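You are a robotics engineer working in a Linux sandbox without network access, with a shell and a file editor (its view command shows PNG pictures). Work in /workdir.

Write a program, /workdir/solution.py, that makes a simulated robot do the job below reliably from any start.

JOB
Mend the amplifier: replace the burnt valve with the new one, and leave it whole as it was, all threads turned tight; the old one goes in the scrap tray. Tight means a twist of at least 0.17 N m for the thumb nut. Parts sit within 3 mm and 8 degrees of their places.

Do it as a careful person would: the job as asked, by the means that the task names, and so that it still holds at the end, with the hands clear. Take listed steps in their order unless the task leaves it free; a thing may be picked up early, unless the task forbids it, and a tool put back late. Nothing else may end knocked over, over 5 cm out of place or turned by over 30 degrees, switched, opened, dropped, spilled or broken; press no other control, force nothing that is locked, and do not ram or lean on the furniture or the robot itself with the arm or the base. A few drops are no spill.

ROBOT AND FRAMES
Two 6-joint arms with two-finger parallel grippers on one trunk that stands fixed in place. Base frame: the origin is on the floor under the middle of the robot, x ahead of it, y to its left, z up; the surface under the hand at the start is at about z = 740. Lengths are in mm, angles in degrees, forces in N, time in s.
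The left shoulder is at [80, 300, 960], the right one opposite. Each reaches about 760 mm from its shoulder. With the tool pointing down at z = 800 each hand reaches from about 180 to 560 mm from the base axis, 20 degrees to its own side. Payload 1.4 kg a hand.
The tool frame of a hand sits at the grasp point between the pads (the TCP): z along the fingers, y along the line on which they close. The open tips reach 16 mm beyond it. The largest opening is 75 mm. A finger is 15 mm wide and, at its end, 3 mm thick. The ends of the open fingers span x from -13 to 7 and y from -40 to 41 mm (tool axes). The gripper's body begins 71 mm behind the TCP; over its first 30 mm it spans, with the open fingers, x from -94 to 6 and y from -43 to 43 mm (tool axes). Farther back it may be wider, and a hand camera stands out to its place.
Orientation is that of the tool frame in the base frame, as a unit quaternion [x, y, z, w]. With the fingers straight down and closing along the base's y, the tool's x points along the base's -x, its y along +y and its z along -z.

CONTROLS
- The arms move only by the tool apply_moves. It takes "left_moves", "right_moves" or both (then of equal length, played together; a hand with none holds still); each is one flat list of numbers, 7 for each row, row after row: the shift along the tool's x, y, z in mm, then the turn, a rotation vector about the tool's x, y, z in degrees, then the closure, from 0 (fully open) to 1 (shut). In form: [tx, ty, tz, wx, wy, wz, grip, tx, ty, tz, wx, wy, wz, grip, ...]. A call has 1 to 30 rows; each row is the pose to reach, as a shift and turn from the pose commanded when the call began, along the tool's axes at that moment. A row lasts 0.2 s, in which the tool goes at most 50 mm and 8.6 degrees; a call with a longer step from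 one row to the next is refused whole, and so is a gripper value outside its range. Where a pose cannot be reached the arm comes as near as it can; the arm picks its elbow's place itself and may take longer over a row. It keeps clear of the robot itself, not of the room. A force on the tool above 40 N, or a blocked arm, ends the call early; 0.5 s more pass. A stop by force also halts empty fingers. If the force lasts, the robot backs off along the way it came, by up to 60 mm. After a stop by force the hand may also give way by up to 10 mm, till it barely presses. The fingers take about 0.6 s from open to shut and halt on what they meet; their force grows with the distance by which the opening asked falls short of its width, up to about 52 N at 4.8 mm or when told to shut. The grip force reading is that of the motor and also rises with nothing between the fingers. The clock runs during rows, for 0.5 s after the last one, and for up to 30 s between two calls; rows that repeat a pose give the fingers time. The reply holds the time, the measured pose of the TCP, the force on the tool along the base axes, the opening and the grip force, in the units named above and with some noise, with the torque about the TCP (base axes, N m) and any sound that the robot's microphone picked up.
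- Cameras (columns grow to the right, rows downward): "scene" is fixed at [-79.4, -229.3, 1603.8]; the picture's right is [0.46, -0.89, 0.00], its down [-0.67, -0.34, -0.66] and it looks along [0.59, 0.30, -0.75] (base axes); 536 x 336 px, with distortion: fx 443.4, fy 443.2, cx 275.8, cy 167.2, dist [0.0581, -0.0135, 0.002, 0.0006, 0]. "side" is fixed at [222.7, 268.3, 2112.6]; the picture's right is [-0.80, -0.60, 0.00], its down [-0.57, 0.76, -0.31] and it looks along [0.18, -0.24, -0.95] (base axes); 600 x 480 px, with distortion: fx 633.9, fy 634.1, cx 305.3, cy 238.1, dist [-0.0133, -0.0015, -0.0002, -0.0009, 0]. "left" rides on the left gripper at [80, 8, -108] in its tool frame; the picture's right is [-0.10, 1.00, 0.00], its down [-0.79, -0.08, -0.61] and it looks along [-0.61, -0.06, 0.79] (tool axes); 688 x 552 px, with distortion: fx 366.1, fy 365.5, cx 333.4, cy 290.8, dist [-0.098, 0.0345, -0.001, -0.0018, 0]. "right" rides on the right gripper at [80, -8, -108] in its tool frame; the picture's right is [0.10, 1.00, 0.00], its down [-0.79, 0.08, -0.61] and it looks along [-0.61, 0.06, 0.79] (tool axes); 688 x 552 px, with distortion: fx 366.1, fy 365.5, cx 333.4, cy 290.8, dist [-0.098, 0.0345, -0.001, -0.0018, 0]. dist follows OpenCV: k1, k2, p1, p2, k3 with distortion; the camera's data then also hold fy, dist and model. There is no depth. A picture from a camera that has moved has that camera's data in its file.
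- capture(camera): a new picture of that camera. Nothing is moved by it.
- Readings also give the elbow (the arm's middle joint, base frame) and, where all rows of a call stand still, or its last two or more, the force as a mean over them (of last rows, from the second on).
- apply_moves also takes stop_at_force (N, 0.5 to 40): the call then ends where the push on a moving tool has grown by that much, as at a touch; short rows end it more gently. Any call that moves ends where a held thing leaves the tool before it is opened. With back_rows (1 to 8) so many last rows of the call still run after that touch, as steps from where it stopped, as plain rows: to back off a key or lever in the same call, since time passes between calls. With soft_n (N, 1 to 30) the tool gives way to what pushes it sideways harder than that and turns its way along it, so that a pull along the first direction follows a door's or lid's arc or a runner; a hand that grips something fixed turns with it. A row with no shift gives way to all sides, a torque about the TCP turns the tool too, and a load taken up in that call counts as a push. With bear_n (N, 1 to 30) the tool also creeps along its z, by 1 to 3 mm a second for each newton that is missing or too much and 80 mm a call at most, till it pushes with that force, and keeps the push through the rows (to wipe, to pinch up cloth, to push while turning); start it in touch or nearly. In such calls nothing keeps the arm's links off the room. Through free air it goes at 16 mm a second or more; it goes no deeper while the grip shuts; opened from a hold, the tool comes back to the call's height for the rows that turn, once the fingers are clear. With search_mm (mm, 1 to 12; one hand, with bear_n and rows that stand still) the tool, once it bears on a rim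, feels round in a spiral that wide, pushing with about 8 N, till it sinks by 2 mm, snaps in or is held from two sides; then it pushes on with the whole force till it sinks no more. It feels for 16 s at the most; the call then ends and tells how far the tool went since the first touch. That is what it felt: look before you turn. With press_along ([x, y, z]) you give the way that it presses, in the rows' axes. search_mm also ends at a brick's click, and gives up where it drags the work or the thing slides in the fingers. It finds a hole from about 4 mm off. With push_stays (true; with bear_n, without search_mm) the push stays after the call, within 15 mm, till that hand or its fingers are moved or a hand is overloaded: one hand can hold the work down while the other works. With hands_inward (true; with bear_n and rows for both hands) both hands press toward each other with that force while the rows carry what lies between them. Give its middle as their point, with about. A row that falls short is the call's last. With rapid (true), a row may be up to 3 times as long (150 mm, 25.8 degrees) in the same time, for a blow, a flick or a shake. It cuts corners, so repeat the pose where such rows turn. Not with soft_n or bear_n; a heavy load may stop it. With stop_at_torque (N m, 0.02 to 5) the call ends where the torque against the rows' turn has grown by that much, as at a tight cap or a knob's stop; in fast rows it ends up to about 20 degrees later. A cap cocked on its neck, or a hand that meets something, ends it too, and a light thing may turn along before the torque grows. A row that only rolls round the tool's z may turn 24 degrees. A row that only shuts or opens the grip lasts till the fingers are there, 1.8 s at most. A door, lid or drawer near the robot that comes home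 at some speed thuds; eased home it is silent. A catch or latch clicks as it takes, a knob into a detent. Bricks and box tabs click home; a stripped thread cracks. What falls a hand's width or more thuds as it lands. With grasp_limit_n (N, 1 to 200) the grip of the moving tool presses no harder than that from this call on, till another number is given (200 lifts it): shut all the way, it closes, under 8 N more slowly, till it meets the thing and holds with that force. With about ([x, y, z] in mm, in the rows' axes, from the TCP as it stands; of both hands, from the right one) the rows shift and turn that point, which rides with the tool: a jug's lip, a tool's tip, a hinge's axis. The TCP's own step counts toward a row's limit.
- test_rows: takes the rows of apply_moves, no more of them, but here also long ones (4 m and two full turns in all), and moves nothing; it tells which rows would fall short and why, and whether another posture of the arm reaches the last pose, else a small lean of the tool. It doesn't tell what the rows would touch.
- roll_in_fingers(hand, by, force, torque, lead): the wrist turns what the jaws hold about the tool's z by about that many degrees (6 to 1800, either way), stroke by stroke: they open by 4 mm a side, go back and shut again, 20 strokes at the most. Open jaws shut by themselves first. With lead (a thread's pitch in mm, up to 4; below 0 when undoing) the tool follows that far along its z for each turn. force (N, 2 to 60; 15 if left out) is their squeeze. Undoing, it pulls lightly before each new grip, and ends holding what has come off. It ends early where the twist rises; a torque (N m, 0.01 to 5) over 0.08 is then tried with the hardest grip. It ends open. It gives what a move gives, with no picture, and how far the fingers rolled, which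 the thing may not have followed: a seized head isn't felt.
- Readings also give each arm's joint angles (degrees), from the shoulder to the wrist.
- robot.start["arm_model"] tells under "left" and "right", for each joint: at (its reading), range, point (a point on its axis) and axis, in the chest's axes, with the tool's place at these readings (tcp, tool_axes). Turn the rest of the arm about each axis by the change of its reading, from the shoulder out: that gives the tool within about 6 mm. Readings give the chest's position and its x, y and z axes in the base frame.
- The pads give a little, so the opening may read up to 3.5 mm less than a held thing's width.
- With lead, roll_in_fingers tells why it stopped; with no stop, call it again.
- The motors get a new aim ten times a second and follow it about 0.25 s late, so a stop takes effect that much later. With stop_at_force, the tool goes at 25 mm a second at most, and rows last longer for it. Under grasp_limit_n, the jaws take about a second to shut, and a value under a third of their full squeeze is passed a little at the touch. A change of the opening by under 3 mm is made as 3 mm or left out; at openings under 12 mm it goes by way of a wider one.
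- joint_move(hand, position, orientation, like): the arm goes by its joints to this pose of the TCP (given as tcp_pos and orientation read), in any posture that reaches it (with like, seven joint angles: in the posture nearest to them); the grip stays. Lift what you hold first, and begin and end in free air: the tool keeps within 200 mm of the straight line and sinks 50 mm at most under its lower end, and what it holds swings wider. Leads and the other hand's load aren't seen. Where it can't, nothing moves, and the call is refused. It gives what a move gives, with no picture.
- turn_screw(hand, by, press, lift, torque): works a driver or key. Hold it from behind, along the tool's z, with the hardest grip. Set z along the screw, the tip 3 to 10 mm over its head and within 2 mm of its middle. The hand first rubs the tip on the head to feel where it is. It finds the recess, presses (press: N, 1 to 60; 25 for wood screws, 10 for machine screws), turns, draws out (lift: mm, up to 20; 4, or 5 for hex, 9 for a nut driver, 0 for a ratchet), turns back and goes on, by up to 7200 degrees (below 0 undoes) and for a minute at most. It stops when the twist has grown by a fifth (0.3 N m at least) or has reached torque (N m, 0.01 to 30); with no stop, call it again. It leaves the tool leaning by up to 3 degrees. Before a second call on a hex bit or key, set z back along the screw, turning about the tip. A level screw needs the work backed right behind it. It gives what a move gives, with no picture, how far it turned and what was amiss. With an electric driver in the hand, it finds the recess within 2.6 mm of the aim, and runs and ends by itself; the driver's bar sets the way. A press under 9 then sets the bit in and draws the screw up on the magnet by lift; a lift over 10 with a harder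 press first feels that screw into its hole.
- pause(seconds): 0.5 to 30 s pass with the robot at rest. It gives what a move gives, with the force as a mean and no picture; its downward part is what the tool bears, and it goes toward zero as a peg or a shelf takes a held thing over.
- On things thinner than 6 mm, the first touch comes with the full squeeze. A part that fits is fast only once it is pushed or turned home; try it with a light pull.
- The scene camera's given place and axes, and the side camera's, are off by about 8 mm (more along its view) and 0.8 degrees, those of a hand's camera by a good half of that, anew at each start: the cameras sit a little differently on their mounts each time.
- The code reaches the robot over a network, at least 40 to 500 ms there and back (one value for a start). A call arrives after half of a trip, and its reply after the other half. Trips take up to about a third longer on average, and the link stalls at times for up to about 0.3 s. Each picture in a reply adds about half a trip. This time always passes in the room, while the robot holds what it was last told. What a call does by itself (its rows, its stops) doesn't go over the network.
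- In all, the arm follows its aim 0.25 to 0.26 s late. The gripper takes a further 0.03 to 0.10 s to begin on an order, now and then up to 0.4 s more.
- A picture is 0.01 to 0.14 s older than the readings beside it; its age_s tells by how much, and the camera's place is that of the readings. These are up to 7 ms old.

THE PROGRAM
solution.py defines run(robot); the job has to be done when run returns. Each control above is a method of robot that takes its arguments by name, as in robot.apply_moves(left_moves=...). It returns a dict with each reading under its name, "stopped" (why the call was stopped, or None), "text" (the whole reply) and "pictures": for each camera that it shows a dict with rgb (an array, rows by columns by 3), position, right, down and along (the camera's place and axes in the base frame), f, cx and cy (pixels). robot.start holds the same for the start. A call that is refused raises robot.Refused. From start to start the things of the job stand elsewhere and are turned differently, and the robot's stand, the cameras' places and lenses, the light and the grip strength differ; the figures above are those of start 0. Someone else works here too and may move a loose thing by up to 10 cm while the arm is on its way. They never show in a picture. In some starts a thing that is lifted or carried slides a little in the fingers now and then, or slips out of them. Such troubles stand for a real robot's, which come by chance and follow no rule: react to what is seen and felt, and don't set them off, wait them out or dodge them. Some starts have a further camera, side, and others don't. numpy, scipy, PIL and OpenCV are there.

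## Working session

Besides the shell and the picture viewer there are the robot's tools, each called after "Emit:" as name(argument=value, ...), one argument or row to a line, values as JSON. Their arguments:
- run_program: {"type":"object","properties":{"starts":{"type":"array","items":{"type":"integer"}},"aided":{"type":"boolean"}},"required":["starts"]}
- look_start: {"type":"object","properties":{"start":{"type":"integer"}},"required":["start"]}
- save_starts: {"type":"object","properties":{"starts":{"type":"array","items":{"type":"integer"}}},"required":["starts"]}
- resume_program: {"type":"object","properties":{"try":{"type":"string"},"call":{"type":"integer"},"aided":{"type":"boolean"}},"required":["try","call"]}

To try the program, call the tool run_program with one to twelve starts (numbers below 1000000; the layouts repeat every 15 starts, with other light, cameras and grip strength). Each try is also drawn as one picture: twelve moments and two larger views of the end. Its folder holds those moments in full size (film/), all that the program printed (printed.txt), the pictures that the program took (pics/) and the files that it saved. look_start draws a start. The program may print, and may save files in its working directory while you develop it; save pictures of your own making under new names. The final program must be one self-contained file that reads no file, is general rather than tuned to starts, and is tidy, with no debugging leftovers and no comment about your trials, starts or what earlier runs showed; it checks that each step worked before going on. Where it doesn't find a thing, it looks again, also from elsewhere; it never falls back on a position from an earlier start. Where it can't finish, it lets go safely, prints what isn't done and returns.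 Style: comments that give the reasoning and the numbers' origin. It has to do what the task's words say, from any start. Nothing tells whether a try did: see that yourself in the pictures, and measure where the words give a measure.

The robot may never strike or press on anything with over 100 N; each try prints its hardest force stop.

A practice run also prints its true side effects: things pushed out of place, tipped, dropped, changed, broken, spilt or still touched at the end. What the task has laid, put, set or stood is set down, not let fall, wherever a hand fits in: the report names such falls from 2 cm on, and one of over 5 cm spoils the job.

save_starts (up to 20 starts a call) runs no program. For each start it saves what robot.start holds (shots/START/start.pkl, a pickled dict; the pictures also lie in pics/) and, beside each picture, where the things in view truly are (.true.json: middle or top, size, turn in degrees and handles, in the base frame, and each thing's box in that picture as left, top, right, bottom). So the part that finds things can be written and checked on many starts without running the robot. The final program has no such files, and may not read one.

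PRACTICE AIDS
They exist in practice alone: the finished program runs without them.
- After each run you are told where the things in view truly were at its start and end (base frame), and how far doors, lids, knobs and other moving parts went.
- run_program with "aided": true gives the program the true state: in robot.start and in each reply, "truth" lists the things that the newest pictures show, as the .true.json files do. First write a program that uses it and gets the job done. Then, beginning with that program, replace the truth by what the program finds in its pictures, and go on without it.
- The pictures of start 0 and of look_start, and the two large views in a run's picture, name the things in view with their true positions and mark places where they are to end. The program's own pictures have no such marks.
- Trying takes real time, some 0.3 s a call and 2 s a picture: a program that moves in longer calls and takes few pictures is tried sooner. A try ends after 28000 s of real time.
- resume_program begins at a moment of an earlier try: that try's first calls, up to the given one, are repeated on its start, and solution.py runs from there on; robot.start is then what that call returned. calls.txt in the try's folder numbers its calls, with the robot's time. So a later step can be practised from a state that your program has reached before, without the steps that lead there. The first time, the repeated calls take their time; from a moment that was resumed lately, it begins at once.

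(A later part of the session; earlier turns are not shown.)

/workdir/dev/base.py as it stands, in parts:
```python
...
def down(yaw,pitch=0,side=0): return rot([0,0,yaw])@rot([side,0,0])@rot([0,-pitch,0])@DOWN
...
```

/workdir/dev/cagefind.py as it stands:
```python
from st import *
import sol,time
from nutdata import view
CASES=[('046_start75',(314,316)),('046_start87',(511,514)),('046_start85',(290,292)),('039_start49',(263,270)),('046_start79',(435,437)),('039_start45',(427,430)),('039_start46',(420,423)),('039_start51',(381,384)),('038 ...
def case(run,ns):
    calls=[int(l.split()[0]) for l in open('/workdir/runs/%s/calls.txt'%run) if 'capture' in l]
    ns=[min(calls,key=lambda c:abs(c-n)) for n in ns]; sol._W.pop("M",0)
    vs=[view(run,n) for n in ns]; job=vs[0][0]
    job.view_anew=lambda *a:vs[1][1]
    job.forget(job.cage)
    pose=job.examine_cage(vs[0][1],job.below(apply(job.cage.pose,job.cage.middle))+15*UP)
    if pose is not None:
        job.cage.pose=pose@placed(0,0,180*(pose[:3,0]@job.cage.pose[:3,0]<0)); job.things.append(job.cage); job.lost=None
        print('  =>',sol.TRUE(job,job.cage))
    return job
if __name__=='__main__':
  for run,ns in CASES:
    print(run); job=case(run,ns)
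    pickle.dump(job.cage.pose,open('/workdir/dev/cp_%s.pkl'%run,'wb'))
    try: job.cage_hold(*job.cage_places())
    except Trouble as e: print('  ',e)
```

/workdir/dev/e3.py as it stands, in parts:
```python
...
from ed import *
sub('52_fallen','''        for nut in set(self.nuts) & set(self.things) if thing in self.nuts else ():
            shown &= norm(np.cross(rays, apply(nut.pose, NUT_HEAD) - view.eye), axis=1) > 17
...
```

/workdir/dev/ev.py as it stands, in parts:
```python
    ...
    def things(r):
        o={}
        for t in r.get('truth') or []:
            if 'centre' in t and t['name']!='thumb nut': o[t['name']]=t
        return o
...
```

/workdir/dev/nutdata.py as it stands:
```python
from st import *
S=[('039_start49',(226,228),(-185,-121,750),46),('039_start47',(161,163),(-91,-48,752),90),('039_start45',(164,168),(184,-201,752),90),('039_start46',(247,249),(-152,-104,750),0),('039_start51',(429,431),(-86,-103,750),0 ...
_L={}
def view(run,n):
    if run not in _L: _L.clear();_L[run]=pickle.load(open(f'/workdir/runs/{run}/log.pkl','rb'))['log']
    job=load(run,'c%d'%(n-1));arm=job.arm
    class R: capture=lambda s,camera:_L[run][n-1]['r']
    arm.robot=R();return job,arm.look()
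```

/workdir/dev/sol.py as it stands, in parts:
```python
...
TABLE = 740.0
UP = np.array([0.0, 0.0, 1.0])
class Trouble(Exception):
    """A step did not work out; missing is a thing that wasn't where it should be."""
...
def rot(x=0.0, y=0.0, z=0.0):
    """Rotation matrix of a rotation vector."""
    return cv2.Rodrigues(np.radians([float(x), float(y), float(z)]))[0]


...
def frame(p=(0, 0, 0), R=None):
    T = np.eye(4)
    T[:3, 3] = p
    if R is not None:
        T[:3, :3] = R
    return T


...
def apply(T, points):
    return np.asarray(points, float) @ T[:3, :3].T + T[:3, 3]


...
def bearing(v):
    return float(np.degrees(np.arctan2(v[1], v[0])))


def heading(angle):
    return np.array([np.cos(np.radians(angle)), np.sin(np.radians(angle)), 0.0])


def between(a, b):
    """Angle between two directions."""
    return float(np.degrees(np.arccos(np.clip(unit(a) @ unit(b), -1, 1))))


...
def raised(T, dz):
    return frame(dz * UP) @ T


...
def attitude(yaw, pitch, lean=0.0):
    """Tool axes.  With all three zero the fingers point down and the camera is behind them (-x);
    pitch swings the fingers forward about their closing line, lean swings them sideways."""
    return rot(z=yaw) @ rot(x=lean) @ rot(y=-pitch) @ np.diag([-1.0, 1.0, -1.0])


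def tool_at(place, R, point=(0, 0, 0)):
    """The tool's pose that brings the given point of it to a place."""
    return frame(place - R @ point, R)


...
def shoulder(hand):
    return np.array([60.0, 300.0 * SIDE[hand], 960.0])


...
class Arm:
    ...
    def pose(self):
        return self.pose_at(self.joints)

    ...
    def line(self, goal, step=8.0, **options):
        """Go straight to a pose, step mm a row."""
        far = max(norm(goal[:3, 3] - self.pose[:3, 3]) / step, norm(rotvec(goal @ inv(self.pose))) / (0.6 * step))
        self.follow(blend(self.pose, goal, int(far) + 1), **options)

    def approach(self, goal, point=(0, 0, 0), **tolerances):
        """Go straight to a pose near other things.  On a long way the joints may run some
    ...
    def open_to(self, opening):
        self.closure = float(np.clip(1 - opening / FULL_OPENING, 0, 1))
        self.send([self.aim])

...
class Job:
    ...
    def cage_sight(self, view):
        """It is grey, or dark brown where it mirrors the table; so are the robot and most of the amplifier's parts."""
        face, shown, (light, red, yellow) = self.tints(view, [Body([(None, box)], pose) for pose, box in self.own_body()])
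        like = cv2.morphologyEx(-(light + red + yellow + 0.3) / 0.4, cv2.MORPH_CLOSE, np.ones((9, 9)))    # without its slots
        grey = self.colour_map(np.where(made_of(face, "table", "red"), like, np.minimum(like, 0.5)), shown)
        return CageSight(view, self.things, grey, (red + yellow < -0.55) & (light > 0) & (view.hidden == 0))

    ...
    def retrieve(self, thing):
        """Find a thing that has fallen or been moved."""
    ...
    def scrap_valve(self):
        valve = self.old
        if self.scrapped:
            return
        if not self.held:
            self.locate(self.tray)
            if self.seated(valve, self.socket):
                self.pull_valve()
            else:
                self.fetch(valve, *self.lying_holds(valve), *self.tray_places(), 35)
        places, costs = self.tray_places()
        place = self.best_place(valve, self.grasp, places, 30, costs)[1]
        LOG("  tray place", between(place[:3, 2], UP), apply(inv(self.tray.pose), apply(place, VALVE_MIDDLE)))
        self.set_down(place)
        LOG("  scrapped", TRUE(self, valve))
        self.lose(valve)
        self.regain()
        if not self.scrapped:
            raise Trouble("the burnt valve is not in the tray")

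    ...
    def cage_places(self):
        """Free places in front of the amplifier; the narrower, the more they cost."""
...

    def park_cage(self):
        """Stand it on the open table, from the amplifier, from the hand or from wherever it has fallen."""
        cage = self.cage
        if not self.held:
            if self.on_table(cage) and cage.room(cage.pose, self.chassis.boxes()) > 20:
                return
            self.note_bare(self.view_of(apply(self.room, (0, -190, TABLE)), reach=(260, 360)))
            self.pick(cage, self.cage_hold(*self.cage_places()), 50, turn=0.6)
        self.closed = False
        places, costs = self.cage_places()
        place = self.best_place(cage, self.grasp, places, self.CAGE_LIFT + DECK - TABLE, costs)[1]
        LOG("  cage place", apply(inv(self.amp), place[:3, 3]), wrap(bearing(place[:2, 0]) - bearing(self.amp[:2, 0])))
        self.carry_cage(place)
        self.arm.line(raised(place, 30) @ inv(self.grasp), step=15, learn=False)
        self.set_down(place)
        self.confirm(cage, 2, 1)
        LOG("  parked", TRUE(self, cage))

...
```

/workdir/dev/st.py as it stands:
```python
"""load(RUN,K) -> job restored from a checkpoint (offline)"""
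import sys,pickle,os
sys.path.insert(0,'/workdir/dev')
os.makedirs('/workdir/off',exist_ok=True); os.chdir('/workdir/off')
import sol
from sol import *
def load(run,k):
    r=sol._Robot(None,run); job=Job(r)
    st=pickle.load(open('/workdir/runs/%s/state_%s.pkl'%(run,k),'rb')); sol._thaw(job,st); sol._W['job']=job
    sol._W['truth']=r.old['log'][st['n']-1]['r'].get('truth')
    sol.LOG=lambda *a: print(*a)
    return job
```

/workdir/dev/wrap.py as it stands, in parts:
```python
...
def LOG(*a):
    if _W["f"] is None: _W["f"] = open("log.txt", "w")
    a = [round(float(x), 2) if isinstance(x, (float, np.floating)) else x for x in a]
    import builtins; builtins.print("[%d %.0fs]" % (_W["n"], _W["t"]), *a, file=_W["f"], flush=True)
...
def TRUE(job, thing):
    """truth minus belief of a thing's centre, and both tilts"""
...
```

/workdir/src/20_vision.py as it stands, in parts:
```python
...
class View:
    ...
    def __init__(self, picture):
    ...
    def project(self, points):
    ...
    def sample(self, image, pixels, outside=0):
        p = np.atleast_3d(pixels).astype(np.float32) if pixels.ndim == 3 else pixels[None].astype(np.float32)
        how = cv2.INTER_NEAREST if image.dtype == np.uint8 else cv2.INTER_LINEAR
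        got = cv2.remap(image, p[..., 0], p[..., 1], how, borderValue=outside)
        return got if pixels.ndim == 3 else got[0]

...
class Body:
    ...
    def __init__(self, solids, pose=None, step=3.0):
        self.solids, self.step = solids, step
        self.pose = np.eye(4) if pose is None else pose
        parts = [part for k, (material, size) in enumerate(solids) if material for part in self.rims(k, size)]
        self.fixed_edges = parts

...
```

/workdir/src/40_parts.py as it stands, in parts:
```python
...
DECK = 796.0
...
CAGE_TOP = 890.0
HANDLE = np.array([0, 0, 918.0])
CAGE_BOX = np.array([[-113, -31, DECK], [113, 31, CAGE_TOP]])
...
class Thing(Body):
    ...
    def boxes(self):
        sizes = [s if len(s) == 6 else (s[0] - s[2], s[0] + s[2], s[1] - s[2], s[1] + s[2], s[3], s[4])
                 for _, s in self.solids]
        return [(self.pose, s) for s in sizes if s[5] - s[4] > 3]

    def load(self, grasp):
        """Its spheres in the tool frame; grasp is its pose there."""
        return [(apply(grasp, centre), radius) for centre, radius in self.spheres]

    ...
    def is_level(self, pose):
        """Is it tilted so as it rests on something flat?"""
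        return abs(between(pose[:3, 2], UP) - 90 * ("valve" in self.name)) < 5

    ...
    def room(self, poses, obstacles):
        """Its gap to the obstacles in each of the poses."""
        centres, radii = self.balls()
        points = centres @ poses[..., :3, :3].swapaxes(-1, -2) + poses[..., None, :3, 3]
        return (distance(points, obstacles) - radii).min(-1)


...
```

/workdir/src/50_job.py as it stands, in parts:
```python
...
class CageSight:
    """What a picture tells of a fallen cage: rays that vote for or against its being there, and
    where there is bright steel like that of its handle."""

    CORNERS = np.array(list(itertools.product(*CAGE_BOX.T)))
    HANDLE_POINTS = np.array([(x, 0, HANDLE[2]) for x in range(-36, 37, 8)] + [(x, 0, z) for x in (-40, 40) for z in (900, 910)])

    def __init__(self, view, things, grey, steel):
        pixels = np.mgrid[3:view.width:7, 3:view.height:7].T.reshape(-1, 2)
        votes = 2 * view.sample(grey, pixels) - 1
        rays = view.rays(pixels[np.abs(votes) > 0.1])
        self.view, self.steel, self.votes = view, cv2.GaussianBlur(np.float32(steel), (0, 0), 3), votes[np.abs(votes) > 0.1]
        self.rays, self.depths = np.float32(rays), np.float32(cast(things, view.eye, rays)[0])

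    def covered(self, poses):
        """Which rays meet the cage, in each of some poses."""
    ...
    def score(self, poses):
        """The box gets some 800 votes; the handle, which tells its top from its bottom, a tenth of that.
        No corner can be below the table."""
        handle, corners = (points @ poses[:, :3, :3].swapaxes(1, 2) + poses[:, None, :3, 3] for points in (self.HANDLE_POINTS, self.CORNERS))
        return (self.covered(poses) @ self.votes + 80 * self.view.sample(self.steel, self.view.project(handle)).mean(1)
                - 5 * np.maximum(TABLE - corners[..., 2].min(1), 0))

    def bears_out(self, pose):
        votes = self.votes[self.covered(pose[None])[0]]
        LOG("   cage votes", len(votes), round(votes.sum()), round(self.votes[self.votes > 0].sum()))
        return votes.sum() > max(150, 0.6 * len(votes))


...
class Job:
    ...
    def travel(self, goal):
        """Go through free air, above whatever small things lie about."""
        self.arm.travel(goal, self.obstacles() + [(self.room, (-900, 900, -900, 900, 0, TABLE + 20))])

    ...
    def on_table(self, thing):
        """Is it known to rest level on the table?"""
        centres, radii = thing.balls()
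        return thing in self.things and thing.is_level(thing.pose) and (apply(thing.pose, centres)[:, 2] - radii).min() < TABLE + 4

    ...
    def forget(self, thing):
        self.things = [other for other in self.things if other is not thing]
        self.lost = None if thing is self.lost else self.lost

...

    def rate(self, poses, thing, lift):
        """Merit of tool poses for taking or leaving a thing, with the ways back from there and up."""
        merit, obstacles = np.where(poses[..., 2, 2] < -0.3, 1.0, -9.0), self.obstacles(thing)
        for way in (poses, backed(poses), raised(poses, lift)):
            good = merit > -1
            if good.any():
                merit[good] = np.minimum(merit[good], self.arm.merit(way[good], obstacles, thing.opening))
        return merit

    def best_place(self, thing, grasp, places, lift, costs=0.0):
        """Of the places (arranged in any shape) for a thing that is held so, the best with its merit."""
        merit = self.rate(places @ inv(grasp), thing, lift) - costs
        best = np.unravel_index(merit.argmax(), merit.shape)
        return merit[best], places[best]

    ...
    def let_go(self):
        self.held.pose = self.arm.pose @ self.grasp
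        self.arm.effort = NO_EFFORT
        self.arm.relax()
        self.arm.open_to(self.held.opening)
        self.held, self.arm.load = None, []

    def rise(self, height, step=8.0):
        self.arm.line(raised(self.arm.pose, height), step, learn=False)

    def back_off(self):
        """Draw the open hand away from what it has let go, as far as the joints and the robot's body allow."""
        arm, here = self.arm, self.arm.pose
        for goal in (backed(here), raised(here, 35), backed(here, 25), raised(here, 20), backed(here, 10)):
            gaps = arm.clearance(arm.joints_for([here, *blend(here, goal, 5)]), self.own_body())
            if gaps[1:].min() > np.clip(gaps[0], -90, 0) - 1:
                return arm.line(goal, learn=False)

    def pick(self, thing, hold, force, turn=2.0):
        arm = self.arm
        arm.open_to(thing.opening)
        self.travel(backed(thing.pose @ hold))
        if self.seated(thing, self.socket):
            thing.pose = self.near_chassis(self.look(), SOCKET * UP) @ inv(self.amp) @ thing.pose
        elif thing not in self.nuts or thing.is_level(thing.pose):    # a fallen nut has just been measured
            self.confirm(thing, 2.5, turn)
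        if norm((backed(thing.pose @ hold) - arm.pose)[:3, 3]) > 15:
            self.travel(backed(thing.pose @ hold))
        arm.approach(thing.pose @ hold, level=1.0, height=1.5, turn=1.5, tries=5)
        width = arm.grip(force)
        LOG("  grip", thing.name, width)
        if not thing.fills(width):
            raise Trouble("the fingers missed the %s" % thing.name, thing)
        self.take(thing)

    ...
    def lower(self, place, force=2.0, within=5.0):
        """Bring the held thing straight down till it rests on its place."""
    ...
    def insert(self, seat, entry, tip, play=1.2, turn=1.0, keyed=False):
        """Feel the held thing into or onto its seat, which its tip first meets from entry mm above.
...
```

```bash
cd /workdir; python3 - <<'E'
import sys
sys.path.insert(0,'/workdir/dev');from ed import *
cut('50_job','''    CORNERS = np.array(list(itertools.product(*CAGE_BOX.T)))''','''    def __init__(self, view, things, grey''','''    # Its corners, then points along its handle.
    POINTS = np.array([*itertools.product(*CAGE_BOX.T), *itertools.product((-40, 40), [0], (900, 910)),
                       *itertools.product(range(-36, 37, 8), [0], HANDLE[2:])])

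''')
cut('50_job','''        No corner can be below''','''    def bears_out''','''        No part can be below the table."""
        points = self.POINTS @ poses[:, :3, :3].swapaxes(1, 2) + poses[:, None, :3, 3]
        handle = self.view.sample(self.steel, self.view.project(points[:, 8:])).mean(1)
        return self.covered(poses) @ self.votes + 80 * handle - 5 * np.maximum(TABLE - points[..., 2].min(1), 0)

''')
sub('52_fallen','(red + yellow < -0.55) & (light > 0)','(red + yellow < -0.55) & (light > -0.05)')
sub('52_fallen','-(light + red + yellow + 0.3) / 0.4','-(light + red + yellow + 0.35) / 0.4')
E
python3 build.py; cd dev; python3 cagefind.py | grep "=>\|start" | paste - - | cut -c1-130; cat > t.py <<'E'
from cagefind import *
for run,ns in CASES[:4]:
    if '85' in run: continue
    job=load(run,'c%d'%(ns[1]-1)); sol.LOG=lambda *a:None
    job.forget(job.cage); cage=job.cage; p0=pickle.load(open('/workdir/dev/cp_%s.pkl'%run,'rb')); job.things.append(cage)
    print(run,job.arm.hand,apply(inv(job.amp)@p0,HANDLE),'base',apply(p0,HANDLE), 'shoulder',apply(inv(job.amp),shoulder(job.arm.hand)))
    cage.pose=p0
    places,costs=job.cage_places()
    tilts = np.array([(end, pitch, lean) for end in (0, 180) for pitch in range(-30, 51, 10) for lean in range(-80, 81, 10)])
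    holds = np.array([tool_at(HANDLE, attitude(*tilt), (-2, 0, 6)) for tilt in tilts])
    put=np.array([job.best_place(cage,inv(h),places,30,0)[0] for h in holds])
    print('  put by lean',[(l,round(put[tilts[:,2]==l].max(),1)) for l in range(-80,81,10)])
    for d in range(0,141,20):
        cage.pose=p0@frame((0,0,-d))
        take=job.rate(cage.pose@holds,cage,60)
        m=np.minimum(take,put); i=m.argmax()
        print('  ',d,round(m[i],2),tilts[i],'take',round(take.max(),2),tilts[take.argmax()],'room',round(cage.room(cage.pose,job.chassis.boxes())),apply(inv(job.amp)@cage.pose,[(-113,0,796),(113,0,796)])[:,1].round())
E
python3 t.py
```

```text
046_start75	  => off [-0.6 -1.7 -3.1] z 783 tilt 87/85.7 yaw -147/-148
046_start87	  => off [ 0.1 -0.2 -2.2] z 771 tilt 90/90.1 yaw -106/-105
046_start85	  => off [-0.7  0.1  0.3] z 869 tilt 24/25.2 yaw -135/-134
039_start49	  => off [-0.3  0.6 -1.3] z 771 tilt 90/90.0 yaw -93/-92
046_start79	  => off [-0.4  0.5 -0.2] z 877 tilt 6/6.5 yaw -90/-89
039_start45	  => off [ 0.6 -0.3 -1.3] z 804 tilt 0/1.7 yaw -121/-120
039_start46	  => off [ 1.7  0.2 -0.8] z 804 tilt 0/1.0 yaw -104/-104
039_start51	  => off [ 1.4 -1.4 -1.3] z 804 tilt 0/2.4 yaw -119/-119
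038_start14	  => off [ 2.9  0.5 -0.4] z 804 tilt 0/0.3 yaw -121/-121
038_start22	  => off [ 1.2 -0.  -1.9] z 804 tilt 0/0.9 yaw -135/-135
038_start27	  => off [ 0.2  0.9 -0.4] z 804 tilt 0/0.1 yaw -89/-87
046_start75 right [ 41.18 -54.22 790.49] base [ 346.43 -162.64  790.49] shoulder [ 341.19 -158.65  960.  ]
  put by lean [(-80, np.float64(-9.0)), (-70, np.float64(-1.8)), (-60, np.float64(0.9)), (-50, np.float64(1.0)), (-40, np.float64(1.0)), (-30, np.float64(1.0)), (-20, np.float64(1.0)), (-10, np.float64(1.0)), (0, np.float64(1.0)), (10, np.float64(1.0)), (20, np.float64(1.0)), (30, np.float64(1.0)), (40, np.float64(1.0)), (50, np.float64(1.0)), (60, np.float64(1.0)), (70, np.float64(1.0)), (80, np.float64(-9.0))]
   0 -9.0 [  0 -30 -80] take -9.0 [  0 -30 -80] room 10 [-146. -199.]
   20 -9.0 [  0 -30 -80] take -2.13 [180  30 -80] room 30 [-165. -218.]
   40 -1.78 [180  20 -70] take 0.87 [180  20 -80] room 50 [-184. -238.]
   60 -0.06 [180  30 -60] take 0.97 [180  10 -80] room 70 [-204. -257.]
   80 0.29 [180  20 -60] take 0.99 [180 -10 -80] room 90 [-223. -277.]
   100 0.83 [180  20 -50] take 1.0 [180 -10 -70] room 106 [-243. -296.]
   120 0.71 [180  20 -40] take 1.0 [180 -10 -70] room 106 [-262. -315.]
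   140 0.84 [180  10 -40] take 1.0 [180 -10 -60] room 106 [-281. -335.]
046_start87 left [-33.41 -60.25 773.11] base [356.65 216.71 773.11] shoulder [-119.5  -356.09  960.  ]
  put by lean [(-80, np.float64(-9.0)), (-70, np.float64(-9.0)), (-60, np.float64(-1.1)), (-50, np.float64(-0.0)), (-40, np.float64(0.9)), (-30, np.float64(1.0)), (-20, np.float64(1.0)), (-10, np.float64(1.0)), (0, np.float64(1.0)), (10, np.float64(1.0)), (20, np.float64(1.0)), (30, np.float64(1.0)), (40, np.float64(0.9)), (50, np.float64(0.4)), (60, np.float64(-1.0)), (70, np.float64(-9.0)), (80, np.float64(-9.0))]
   0 -9.0 [  0 -30 -80] take -9.0 [  0 -30 -80] room 19 [-147. -208.]
   20 -9.0 [  0 -30 -80] take -0.3 [ 0  0 80] room 39 [-166. -228.]
   40 -9.0 [  0 -30 -80] take 0.9 [ 0  0 80] room 59 [-185. -247.]
   60 -8.07 [  0 -30  50] take 0.99 [  0 -30  80] room 79 [-205. -266.]
   80 -1.44 [  0 -30  50] take 0.99 [  0 -10  80] room 99 [-224. -285.]
   100 0.38 [  0 -30  50] take 0.99 [180  10 -80] room 106 [-243. -305.]
   120 0.38 [  0 -30  50] take 0.98 [180   0 -80] room 106 [-262. -324.]
   140 -0.04 [  0 -20  50] take 0.97 [180   0 -70] room 106 [-282. -343.]
039_start49 left [  24.59 -301.66  772.32] base [175.28 206.69 772.32] shoulder [ -69.5 -416.3  960. ]
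  put by lean [(-80, np.float64(-9.0)), (-70, np.float64(-9.0)), (-60, np.float64(1.0)), (-50, np.float64(1.0)), (-40, np.float64(1.0)), (-30, np.float64(1.0)), (-20, np.float64(1.0)), (-10, np.float64(1.0)), (0, np.float64(1.0)), (10, np.float64(1.0)), (20, np.float64(1.0)), (30, np.float64(1.0)), (40, np.float64(1.0)), (50, np.float64(1.0)), (60, np.float64(0.9)), (70, np.float64(-0.6)), (80, np.float64(-9.0))]
   0 -9.0 [  0 -30 -20] take -9.0 [  0 -30 -20] room 106 [-174. -186.]
   20 -9.0 [  0 -30 -20] take -9.0 [  0 -30 -20] room 100 [-154. -166.]
   40 -9.0 [  0 -30 -20] take -9.0 [  0 -30 -20] room 80 [-134. -146.]
   60 -9.0 [  0 -30 -80] take -1.09 [180 -30  80] room 60 [-114. -126.]
   80 -9.0 [  0 -30 -80] take 0.85 [180 -30  80] room 40 [ -94. -106.]
   100 -9.0 [  0 -30 -80] take 0.99 [  0 -30 -80] room 20 [-74. -86.]
   120 -2.66 [  0  50 -60] take 1.0 [  0 -20 -80] room 1 [-54. -66.]
   140 0.32 [180 -30  60] take 1.0 [  0 -20 -80] room -10 [-34. -46.]
```

```bash
cd /workdir; python3 - <<'E'
import sys
sys.path.insert(0,'/workdir/dev');from ed import *
sub('50_job','''    def rate(self, poses, thing, lift):''','''    def rate(self, poses, thing, lift, shut=False):''')
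sub('50_job','self.arm.merit(way[good], obstacles, thing.opening))','self.arm.merit(way[good], obstacles, 0 if shut else thing.opening))')
sub('50_job','''        elif thing not in self.nuts or thing.is_level(thing.pose):    # a fallen nut has just been measured''','''        elif thing in (self.old, self.new) or thing.is_level(thing.pose):    # the others lie aslant as just measured''')
sub('60_nuts','''    def park_cage(self):''','''    def shove_cage(self, way, far):
        """Push the lying cage across the table, with the shut fingers behind its top's upper edge."""
        arm, cage = self.arm, self.cage
        tips = apply(cage.pose, (0, 17 * np.sign(cage.pose[2, 1]), CAGE_TOP + 10))
        tilts = np.array(list(itertools.product((-90, 90), range(-20, 51, 10), range(-30, 31, 10))))
        poses = np.array([tool_at(tips, attitude(bearing(way) + yaw, pitch, lean), (0, 0, 16)) for yaw, pitch, lean in tilts])
        push = frame((far + 6) * way)
        merit = self.rate(np.array([poses, push @ poses]), cage, 30, shut=True).min(0) - norm(tilts[:, 1:], axis=1) / 200
        LOG("  shove", far, merit.max(), tilts[merit.argmax()])
        if merit.max() < -0.9:
            raise Trouble("the cage can't be got at")
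        start = poses[merit.argmax()]
        arm.open_to(0)
        self.travel(raised(start, 40))
        arm.approach(start, level=1.5, height=2, turn=2, tries=4)
        arm.line(push @ start, step=4, learn=False, stop_at_force=25)
        arm.line(frame(-5 * way) @ arm.pose)
        self.rise(40)

    def right_cage(self):
        """Stand up the cage that lies on its side, or first push it to where there is room for that.
        The hand can't turn with it, but in a light grip the round handle turns and the cage swings down."""
        arm, cage = self.arm, self.cage
        way, up = heading(bearing(-cage.pose[:2, 2])), np.sign(cage.pose[2, 1])
        tilts = np.array(list(itertools.product((0, 180), range(-20, 51, 10), (70, 80, 90, 97))))
        holds = np.array([rot(x=-up * lean) @ attitude(end, pitch) for end, pitch, lean in tilts])
        poses = cage.pose @ [tool_at(HANDLE, R, (-2, 0, 4)) for R in holds]
        # It stands with its handle 122 mm up, and hanging askew it needs 4 more.
        handle = apply(cage.pose, HANDLE)
        lift = frame(45 * way + (TABLE + 122 + 15 - handle[2]) * UP)
        for far in range(0, 121, 15):
            here = frame(far * way) @ poses
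            merit = self.rate(np.array([here, lift @ here]), cage, 30).min(0) - np.abs(tilts[:, 1]) / 200
            if merit.max() > (0.3 if far else -0.3):
                break
        else:
            raise Trouble("no grip on the cage")
        LOG("  right", far, merit.max(), tilts[merit.argmax()])
        if far:
            return self.shove_cage(way, far + 10)
        self.pick(cage, inv(cage.pose) @ poses[merit.argmax()], 7)
        arm.line(lift @ arm.pose, step=4, learn=False)
        cage.pose = tool_at(apply(arm.pose @ self.grasp, HANDLE), rot(z=bearing(cage.pose[:2, 0])), HANDLE)
        self.take(cage)
        LOG("  hangs", TRUE(self, cage))
        self.lower(raised(cage.pose, TABLE - DECK - cage.pose[2, 3]), within=12)
        self.let_go()
        self.back_off()

    def park_cage(self):''')
sub('60_nuts','''        if not self.held:
            if self.on_table(cage) and''','''        if not self.held:
            for _ in range(3):
                if between(cage.pose[:3, 2], UP) > 55:
                    self.right_cage()
                    self.retrieve(cage)
            if self.on_table(cage) and''')
E
python3 build.py; python3 dev/lint.py | tail -3; cd dev; cat > t.py <<'E'
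from cagefind import *
class Stop(Exception): pass
for run,ns in CASES[:4]:
    if '85' in run: continue
    job=load(run,'c%d'%(ns[1]-1))
    job.forget(job.cage); cage=job.cage; cage.pose=pickle.load(open('/workdir/dev/cp_%s.pkl'%run,'rb')); job.things.append(cage)
    def stop(*a): raise Stop
    job.arm.open_to=stop
    try: job.right_cage()
    except (Stop,Trouble) as e: print(run,repr(e))
E
python3 t.py; ls ../runs/046_start{75,87,85,76,86}/state_r* ../runs/039_start49/state_r*; sed -n 95,175p wrap.py
```

```text
unused attrs {'residuals'}
unused local not_wood {'light'}
long lines [917, 919, 923, 1003, 1005, 1270, 1917, 2337, 2363, 2471, 2694]
  right 30 0.8841159761341973 [180   0  97]
  shove 40 0.9243803590149828 [-90   0 -10]
046_start75 Stop()
  right 15 0.749492545522684 [ 0  0 97]
  shove 25 0.9411792541458027 [90  0 10]
046_start87 Stop()
  right 45 0.3433699758675047 [180 -10  97]
  shove 55 0.7546391443962559 [-90  10 -30]
039_start49 Stop()
../runs/039_start49/state_r224.pkl
../runs/039_start49/state_r261.pkl
../runs/039_start49/state_r268.pkl
../runs/039_start49/state_r326.pkl
../runs/039_start49/state_r370.pkl
../runs/039_start49/state_r667.pkl
../runs/039_start49/state_r674.pkl
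../runs/039_start49/state_r681.pkl
../runs/039_start49/state_r688.pkl
../runs/039_start49/state_r695.pkl
../runs/046_start75/state_r1006.pkl
../runs/046_start75/state_r1021.pkl
../runs/046_start75/state_r194.pkl
../runs/046_start75/state_r283.pkl
../runs/046_start75/state_r311.pkl
../runs/046_start75/state_r388.pkl
../runs/046_start75/state_r508.pkl
../runs/046_start75/state_r53.pkl
../runs/046_start75/state_r632.pkl
../runs/046_start75/state_r717.pkl
../runs/046_start75/state_r791.pkl
../runs/046_start75/state_r868.pkl
../runs/046_start75/state_r984.pkl
../runs/046_start76/state_r200.pkl
../runs/046_start76/state_r299.pkl
../runs/046_start76/state_r360.pkl
../runs/046_start76/state_r374.pkl
../runs/046_start76/state_r387.pkl
../runs/046_start76/state_r402.pkl
../runs/046_start76/state_r417.pkl
../runs/046_start85/state_r165.pkl
../runs/046_start85/state_r261.pkl
../runs/046_start85/state_r288.pkl
../runs/046_start85/state_r327.pkl
../runs/046_start85/state_r366.pkl
../runs/046_start85/state_r407.pkl
../runs/046_start85/state_r454.pkl
../runs/046_start86/state_r190.pkl
../runs/046_start86/state_r303.pkl
../runs/046_start86/state_r368.pkl
../runs/046_start86/state_r422.pkl
../runs/046_start87/state_r1046.pkl
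../runs/046_start87/state_r1101.pkl
../runs/046_start87/state_r149.pkl
../runs/046_start87/state_r226.pkl
../runs/046_start87/state_r286.pkl
../runs/046_start87/state_r372.pkl
../runs/046_start87/state_r395.pkl
../runs/046_start87/state_r480.pkl
../runs/046_start87/state_r509.pkl
../runs/046_start87/state_r567.pkl
../runs/046_start87/state_r672.pkl
../runs/046_start87/state_r756.pkl
../runs/046_start87/state_r795.pkl
../runs/046_start87/state_r902.pkl
../runs/046_start87/state_r953.pkl
../runs/046_start87/state_r999.pkl
def _freeze(job):
    seen = {}
    def f(x):
        if isinstance(x, (Arm, Thing)):
            if id(x) not in seen:
                seen[id(x)] = None
                seen[id(x)] = (type(x).__name__, {k: f(v) for k, v in x.__dict__.items() if k not in ("robot", "fixed_edges", "edge_points")})
            return ("@", id(x))
        if isinstance(x, Exception): return None
        if isinstance(x, list): return [f(v) for v in x]
        if isinstance(x, dict): return {k: f(v) for k, v in x.items() if k != "pictures"}
        return x
    return dict(job=f({k: v for k, v in job.__dict__.items() if k != "robot"}), seen=seen, n=_W["n"])
def _thaw(job, st):
    objs = {i: Arm(job.robot, d["hand"]) if c == "Arm" else Thing(d["name"], d["pose"]) for i, (c, d) in st["seen"].items()}
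    def f(x):
        if isinstance(x, tuple) and len(x) == 2 and isinstance(x[0], str) and x[0] == "@": return objs[x[1]]
        if isinstance(x, list): return [f(v) for v in x]
        if isinstance(x, dict): return {k: f(v) for k, v in x.items()}
        return x
    for i, (c, d) in st["seen"].items():
        if c == "Arm": d.setdefault("sure", True)
    for i, (c, d) in st["seen"].items(): objs[i].__dict__.update({k: f(v) for k, v in d.items() if c == "Arm" or k not in MODELS[d["name"]]})
    for o in objs.values():
        if isinstance(o, Arm):
            o.robot = job.robot
            if o.sent is None: o.sent, o.sure = o.q, False
    job.__dict__.update(f(st["job"])); _W["n"] = st["n"]
_run, _attempt, _look = run, Job.attempt, Job.look
def _save(job, tag):
    _pk.dump(dict(_freeze(job), k=_W["k"]), open("state_%s.pkl" % tag, "wb"))
def _marked_look(job):
    if "k" in _W: _save(job, "c%d" % _W["n"])
    return _look(job)
Job.look = _marked_look
_retrieve = Job.retrieve
def _marked_retrieve(job, thing):
    if "k" in _W: job.lose(thing); _save(job, "r%d" % _W["n"])
    return _retrieve(job, thing)
Job.retrieve = _marked_retrieve
def run(robot, replay=REPLAY, first=UPTO):
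    if replay and "," in replay:
        i = [x.split("_")[1] for x in replay.split(",")].index(_os.path.basename(_os.getcwd()).split("_")[1])
        replay, first = replay.split(",")[i], (str(first).split(",") * 20)[i]
    r = _Robot(robot, replay); t = _time.time()
    S = dict(k=-1, begin=0)
    def attempt(job, name, step, *args, **kw):
        S["k"] += 1; k = S["k"]
        if k == 0:
            _W["job"] = job
            if replay and str(first) != "0":
                st = _pk.load(open("/workdir/runs/%s/state_%s.pkl" % (replay, first), "rb"))
                _thaw(job, st); r.log = r.old["log"][:_W["n"]]; S["begin"] = st["k"] if "k" in st else int(first)
                _W["truth"] = r.log[-1]["r"].get("truth")
        if k < S["begin"]: return True
        if k >= LAST: raise _Done()
        _W["k"] = k; _save(job, k); LOG("STEP", k, name, "call", _W["n"], "real", _time.time() - t)
        if "_hook" in globals(): _hook(job, k)
        return _attempt(job, name, step, *args, **kw)
    Job.attempt = attempt
    def _print(*a):
        import sys, builtins
        x = sys.exc_info()[1]
        if isinstance(x, Trouble): LOG("TROUBLE", x, [f.name for f in _tb.extract_tb(x.__traceback__)][1:])
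        elif x: LOG("CRASH", _tb.format_exc())
        else: LOG("PRINT", *a)
        builtins.print(*a)
    globals()["print"] = _print
    try: _run(r)
    except _Done: LOG("replay ends")
    except Trouble as x: print(x)
    except Exception: LOG(_tb.format_exc()); print(_tb.format_exc()[-600:])
    finally:
        LOG("real time", _time.time() - t)
        if robot: _pk.dump(dict(start=r.start, log=r.log), open("log.pkl", "wb"))
```

```bash
cd /workdir; python3 build.py 046_start75,046_start87,046_start85,039_start49,046_start76,046_start86 r311,r509,r288,r261,r360,r422 7
```

```text
resume 046_start75 call 311
resume 046_start87 call 509
resume 046_start85 call 288
resume 039_start49 call 261
resume 046_start76 call 360
resume 046_start86 call 422
```

Emit:
resume_program(
  try="046_start75",
  call=311,
  aided=true,
)

```text
start 75: the program ran to its end; ended at 1135 s after 131 calls; force stops 0; side effects: amp cage is still touched; picture: runs/047_start75/film.png
truly, at the start (base frame, mm): valve cage middle [425.0, -170.0, 860.0], turned -135.0 degrees; preamp valve middle [467.0, -128.0, 821.0], turned -135.0 degrees; new valve middle [414.0, -79.0, 755.0], turned 144.0 degrees; rectifier valve middle [383.0, -213.0, 826.0], turned -135.0 degrees; thumb nut middle [496.0, -99.0, 897.0], turned -135.0 degrees; thumb nut middle [354.0, -242.0, 897.0], turned -135.0 degrees; burnt valve middle [425.0, -170.0, 831.0], turned -135.0 degrees; amp scrap top [660.0, -9.0, 744.0], turned 168.0 degrees; amplifier chassis middle [448.0, -193.0, 822.0], turned -135.0 degrees; amplifier tone knob middle [352.0, -180.0, 775.0], turned to -135.0 degrees (shut -135.0, open 135.0); red bar magnet middle [319.0, -401.0, 752.0], turned -135.0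 degrees; brass base plate middle [270.0, -352.0, 760.0], turned -135.0 degrees; amplifier volume knob middle [386.0, -146.0, 775.0], turned to -135.0 degrees (shut -135.0, open 135.0); blue bar magnet middle [349.0, -431.0, 752.0], turned -135.0 degrees; bass pickup cover middle [395.0, -482.0, 750.0], turned -135.0 degrees; cream bobbin middle [163.0, -441.0, 746.0], turned -135.0 degrees
truly, at the end (base frame, mm): valve cage middle [291.0, -78.0, 780.0], turned -143.0 degrees; preamp valve middle [467.0, -128.0, 821.0], turned -135.0 degrees; new valve middle [536.0, -28.0, 792.0], turned 126.0 degrees; rectifier valve middle [383.0, -213.0, 826.0], turned -135.0 degrees; thumb nut middle [464.0, 24.0, 747.0], turned -95.0 degrees; thumb nut middle [352.0, -56.0, 747.0], turned -24.0 degrees; burnt valve middle [425.0, -170.0, 831.0], turned -135.0 degrees; amp scrap top [660.0, -9.0, 744.0], turned 168.0 degrees; amplifier tone knob middle [352.0, -180.0, 775.0], turned to -135.0 degrees (shut -135.0, open 135.0); amplifier volume knob middle [386.0, -146.0, 775.0], turned to -133.5 degrees (shut -135.0, open 135.0); amplifier chassis middle [448.0, -193.0, 822.0], turned -135.0 degrees; brass base plate middle [270.0, -352.0, 760.0], turned -135.0 degrees; red bar magnet middle [319.0, -401.0, 752.0], turned -135.0 degrees; blue bar magnet middle [349.0, -431.0, 752.0], turned -135.0 degrees; cream bobbin middle [163.0, -441.0, 746.0], turned -135.0 degrees; scrap tray middle [660.0, -9.0, 753.0], turned 168.0 degrees
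truly, parts that move: amplifier tone knob turns from -135 (shut) to 135 (open) degrees: -135 at the start, -135 to -135 on the way, -135 at the end; amplifier volume knob turns from -135 (shut) to 135 (open) degrees: -135 at the start, -135 to -133.5 on the way, -133.5 at the end
taking off the cage: the fingers missed the cage
taking off the cage: the fingers missed the cage
taking off the cage: the fingers missed the cage
taking off the cage: the fingers missed the cage
taking off the cage: the fingers missed the cage
taking off the cage: the fingers missed the cage
```

```bash
cd /workdir; ls; grep -n "grip\|right\|retrieved\|missed" runs/047_start75/log.txt | head -60
```

```text
build.py
data
dev
off
pics
runs
shots
solution.py
src
src_ctx10
src_ctx11
src_ctx9
start0
v
11:[318 869s]   retrieved cage [ 33.55 -91.13 786.64] off [ 0.8 -0.6 -2.5] z 783 tilt 87/86.9 yaw -147/-147
12:[318 869s]   right 30 0.88 [180   0  97]
25:[331 903s]   retrieved cage [  32.61 -121.09  783.45] off [ 0.9 -0.1 -2.3] z 781 tilt 90/89.5 yaw -146/-145
26:[331 903s]   right 0 0.82 [180   0  97]
28:[342 926s]   grip cage 19.8
29:[342 926s] TROUBLE the fingers missed the cage ['park_cage', 'right_cage', 'pick']
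39:[352 947s]   retrieved cage [  34.09 -127.53  782.51] off [ 1.4  0.3 -1.7] z 781 tilt 90/90.6 yaw -146/-146
40:[352 947s]   right 0 0.93 [180   0  97]
42:[363 969s]   grip cage 19.8
43:[363 969s] TROUBLE the fingers missed the cage ['park_cage', 'right_cage', 'pick']
53:[374 993s]   retrieved cage [  34.15 -132.6   783.05] off [ 0.8 -0.4 -2.9] z 780 tilt 90/89.4 yaw -147/-147
54:[374 993s]   right 0 0.97 [180   0  97]
56:[385 1015s]   grip cage 19.8
57:[385 1015s] TROUBLE the fingers missed the cage ['park_cage', 'right_cage', 'pick']
67:[395 1037s]   retrieved cage [  35.09 -139.44  781.7 ] off [ 0.6 -0.4 -1.4] z 780 tilt 90/89.1 yaw -146/-146
68:[395 1037s]   right 0 0.96 [180   0  90]
70:[406 1059s]   grip cage 19.8
71:[406 1059s] TROUBLE the fingers missed the cage ['park_cage', 'right_cage', 'pick']
81:[416 1080s]   retrieved cage [  34.29 -140.    781.34] off [ 0.9 -0.  -1.5] z 780 tilt 90/90.5 yaw -144/-144
82:[416 1080s]   right 0 0.97 [180   0  97]
84:[427 1103s]   grip cage 19.8
85:[427 1103s] TROUBLE the fingers missed the cage ['park_cage', 'right_cage', 'pick']
95:[437 1124s]   retrieved cage [  33.9  -141.35  783.92] off [ 1.9  0.  -3.9] z 780 tilt 90/89.8 yaw -143/-143
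96:[437 1124s]   right 0 0.98 [180   0  90]
98:[442 1135s]   grip cage 19.8
99:[442 1135s] TROUBLE the fingers missed the cage ['park_cage', 'right_cage', 'pick']
```

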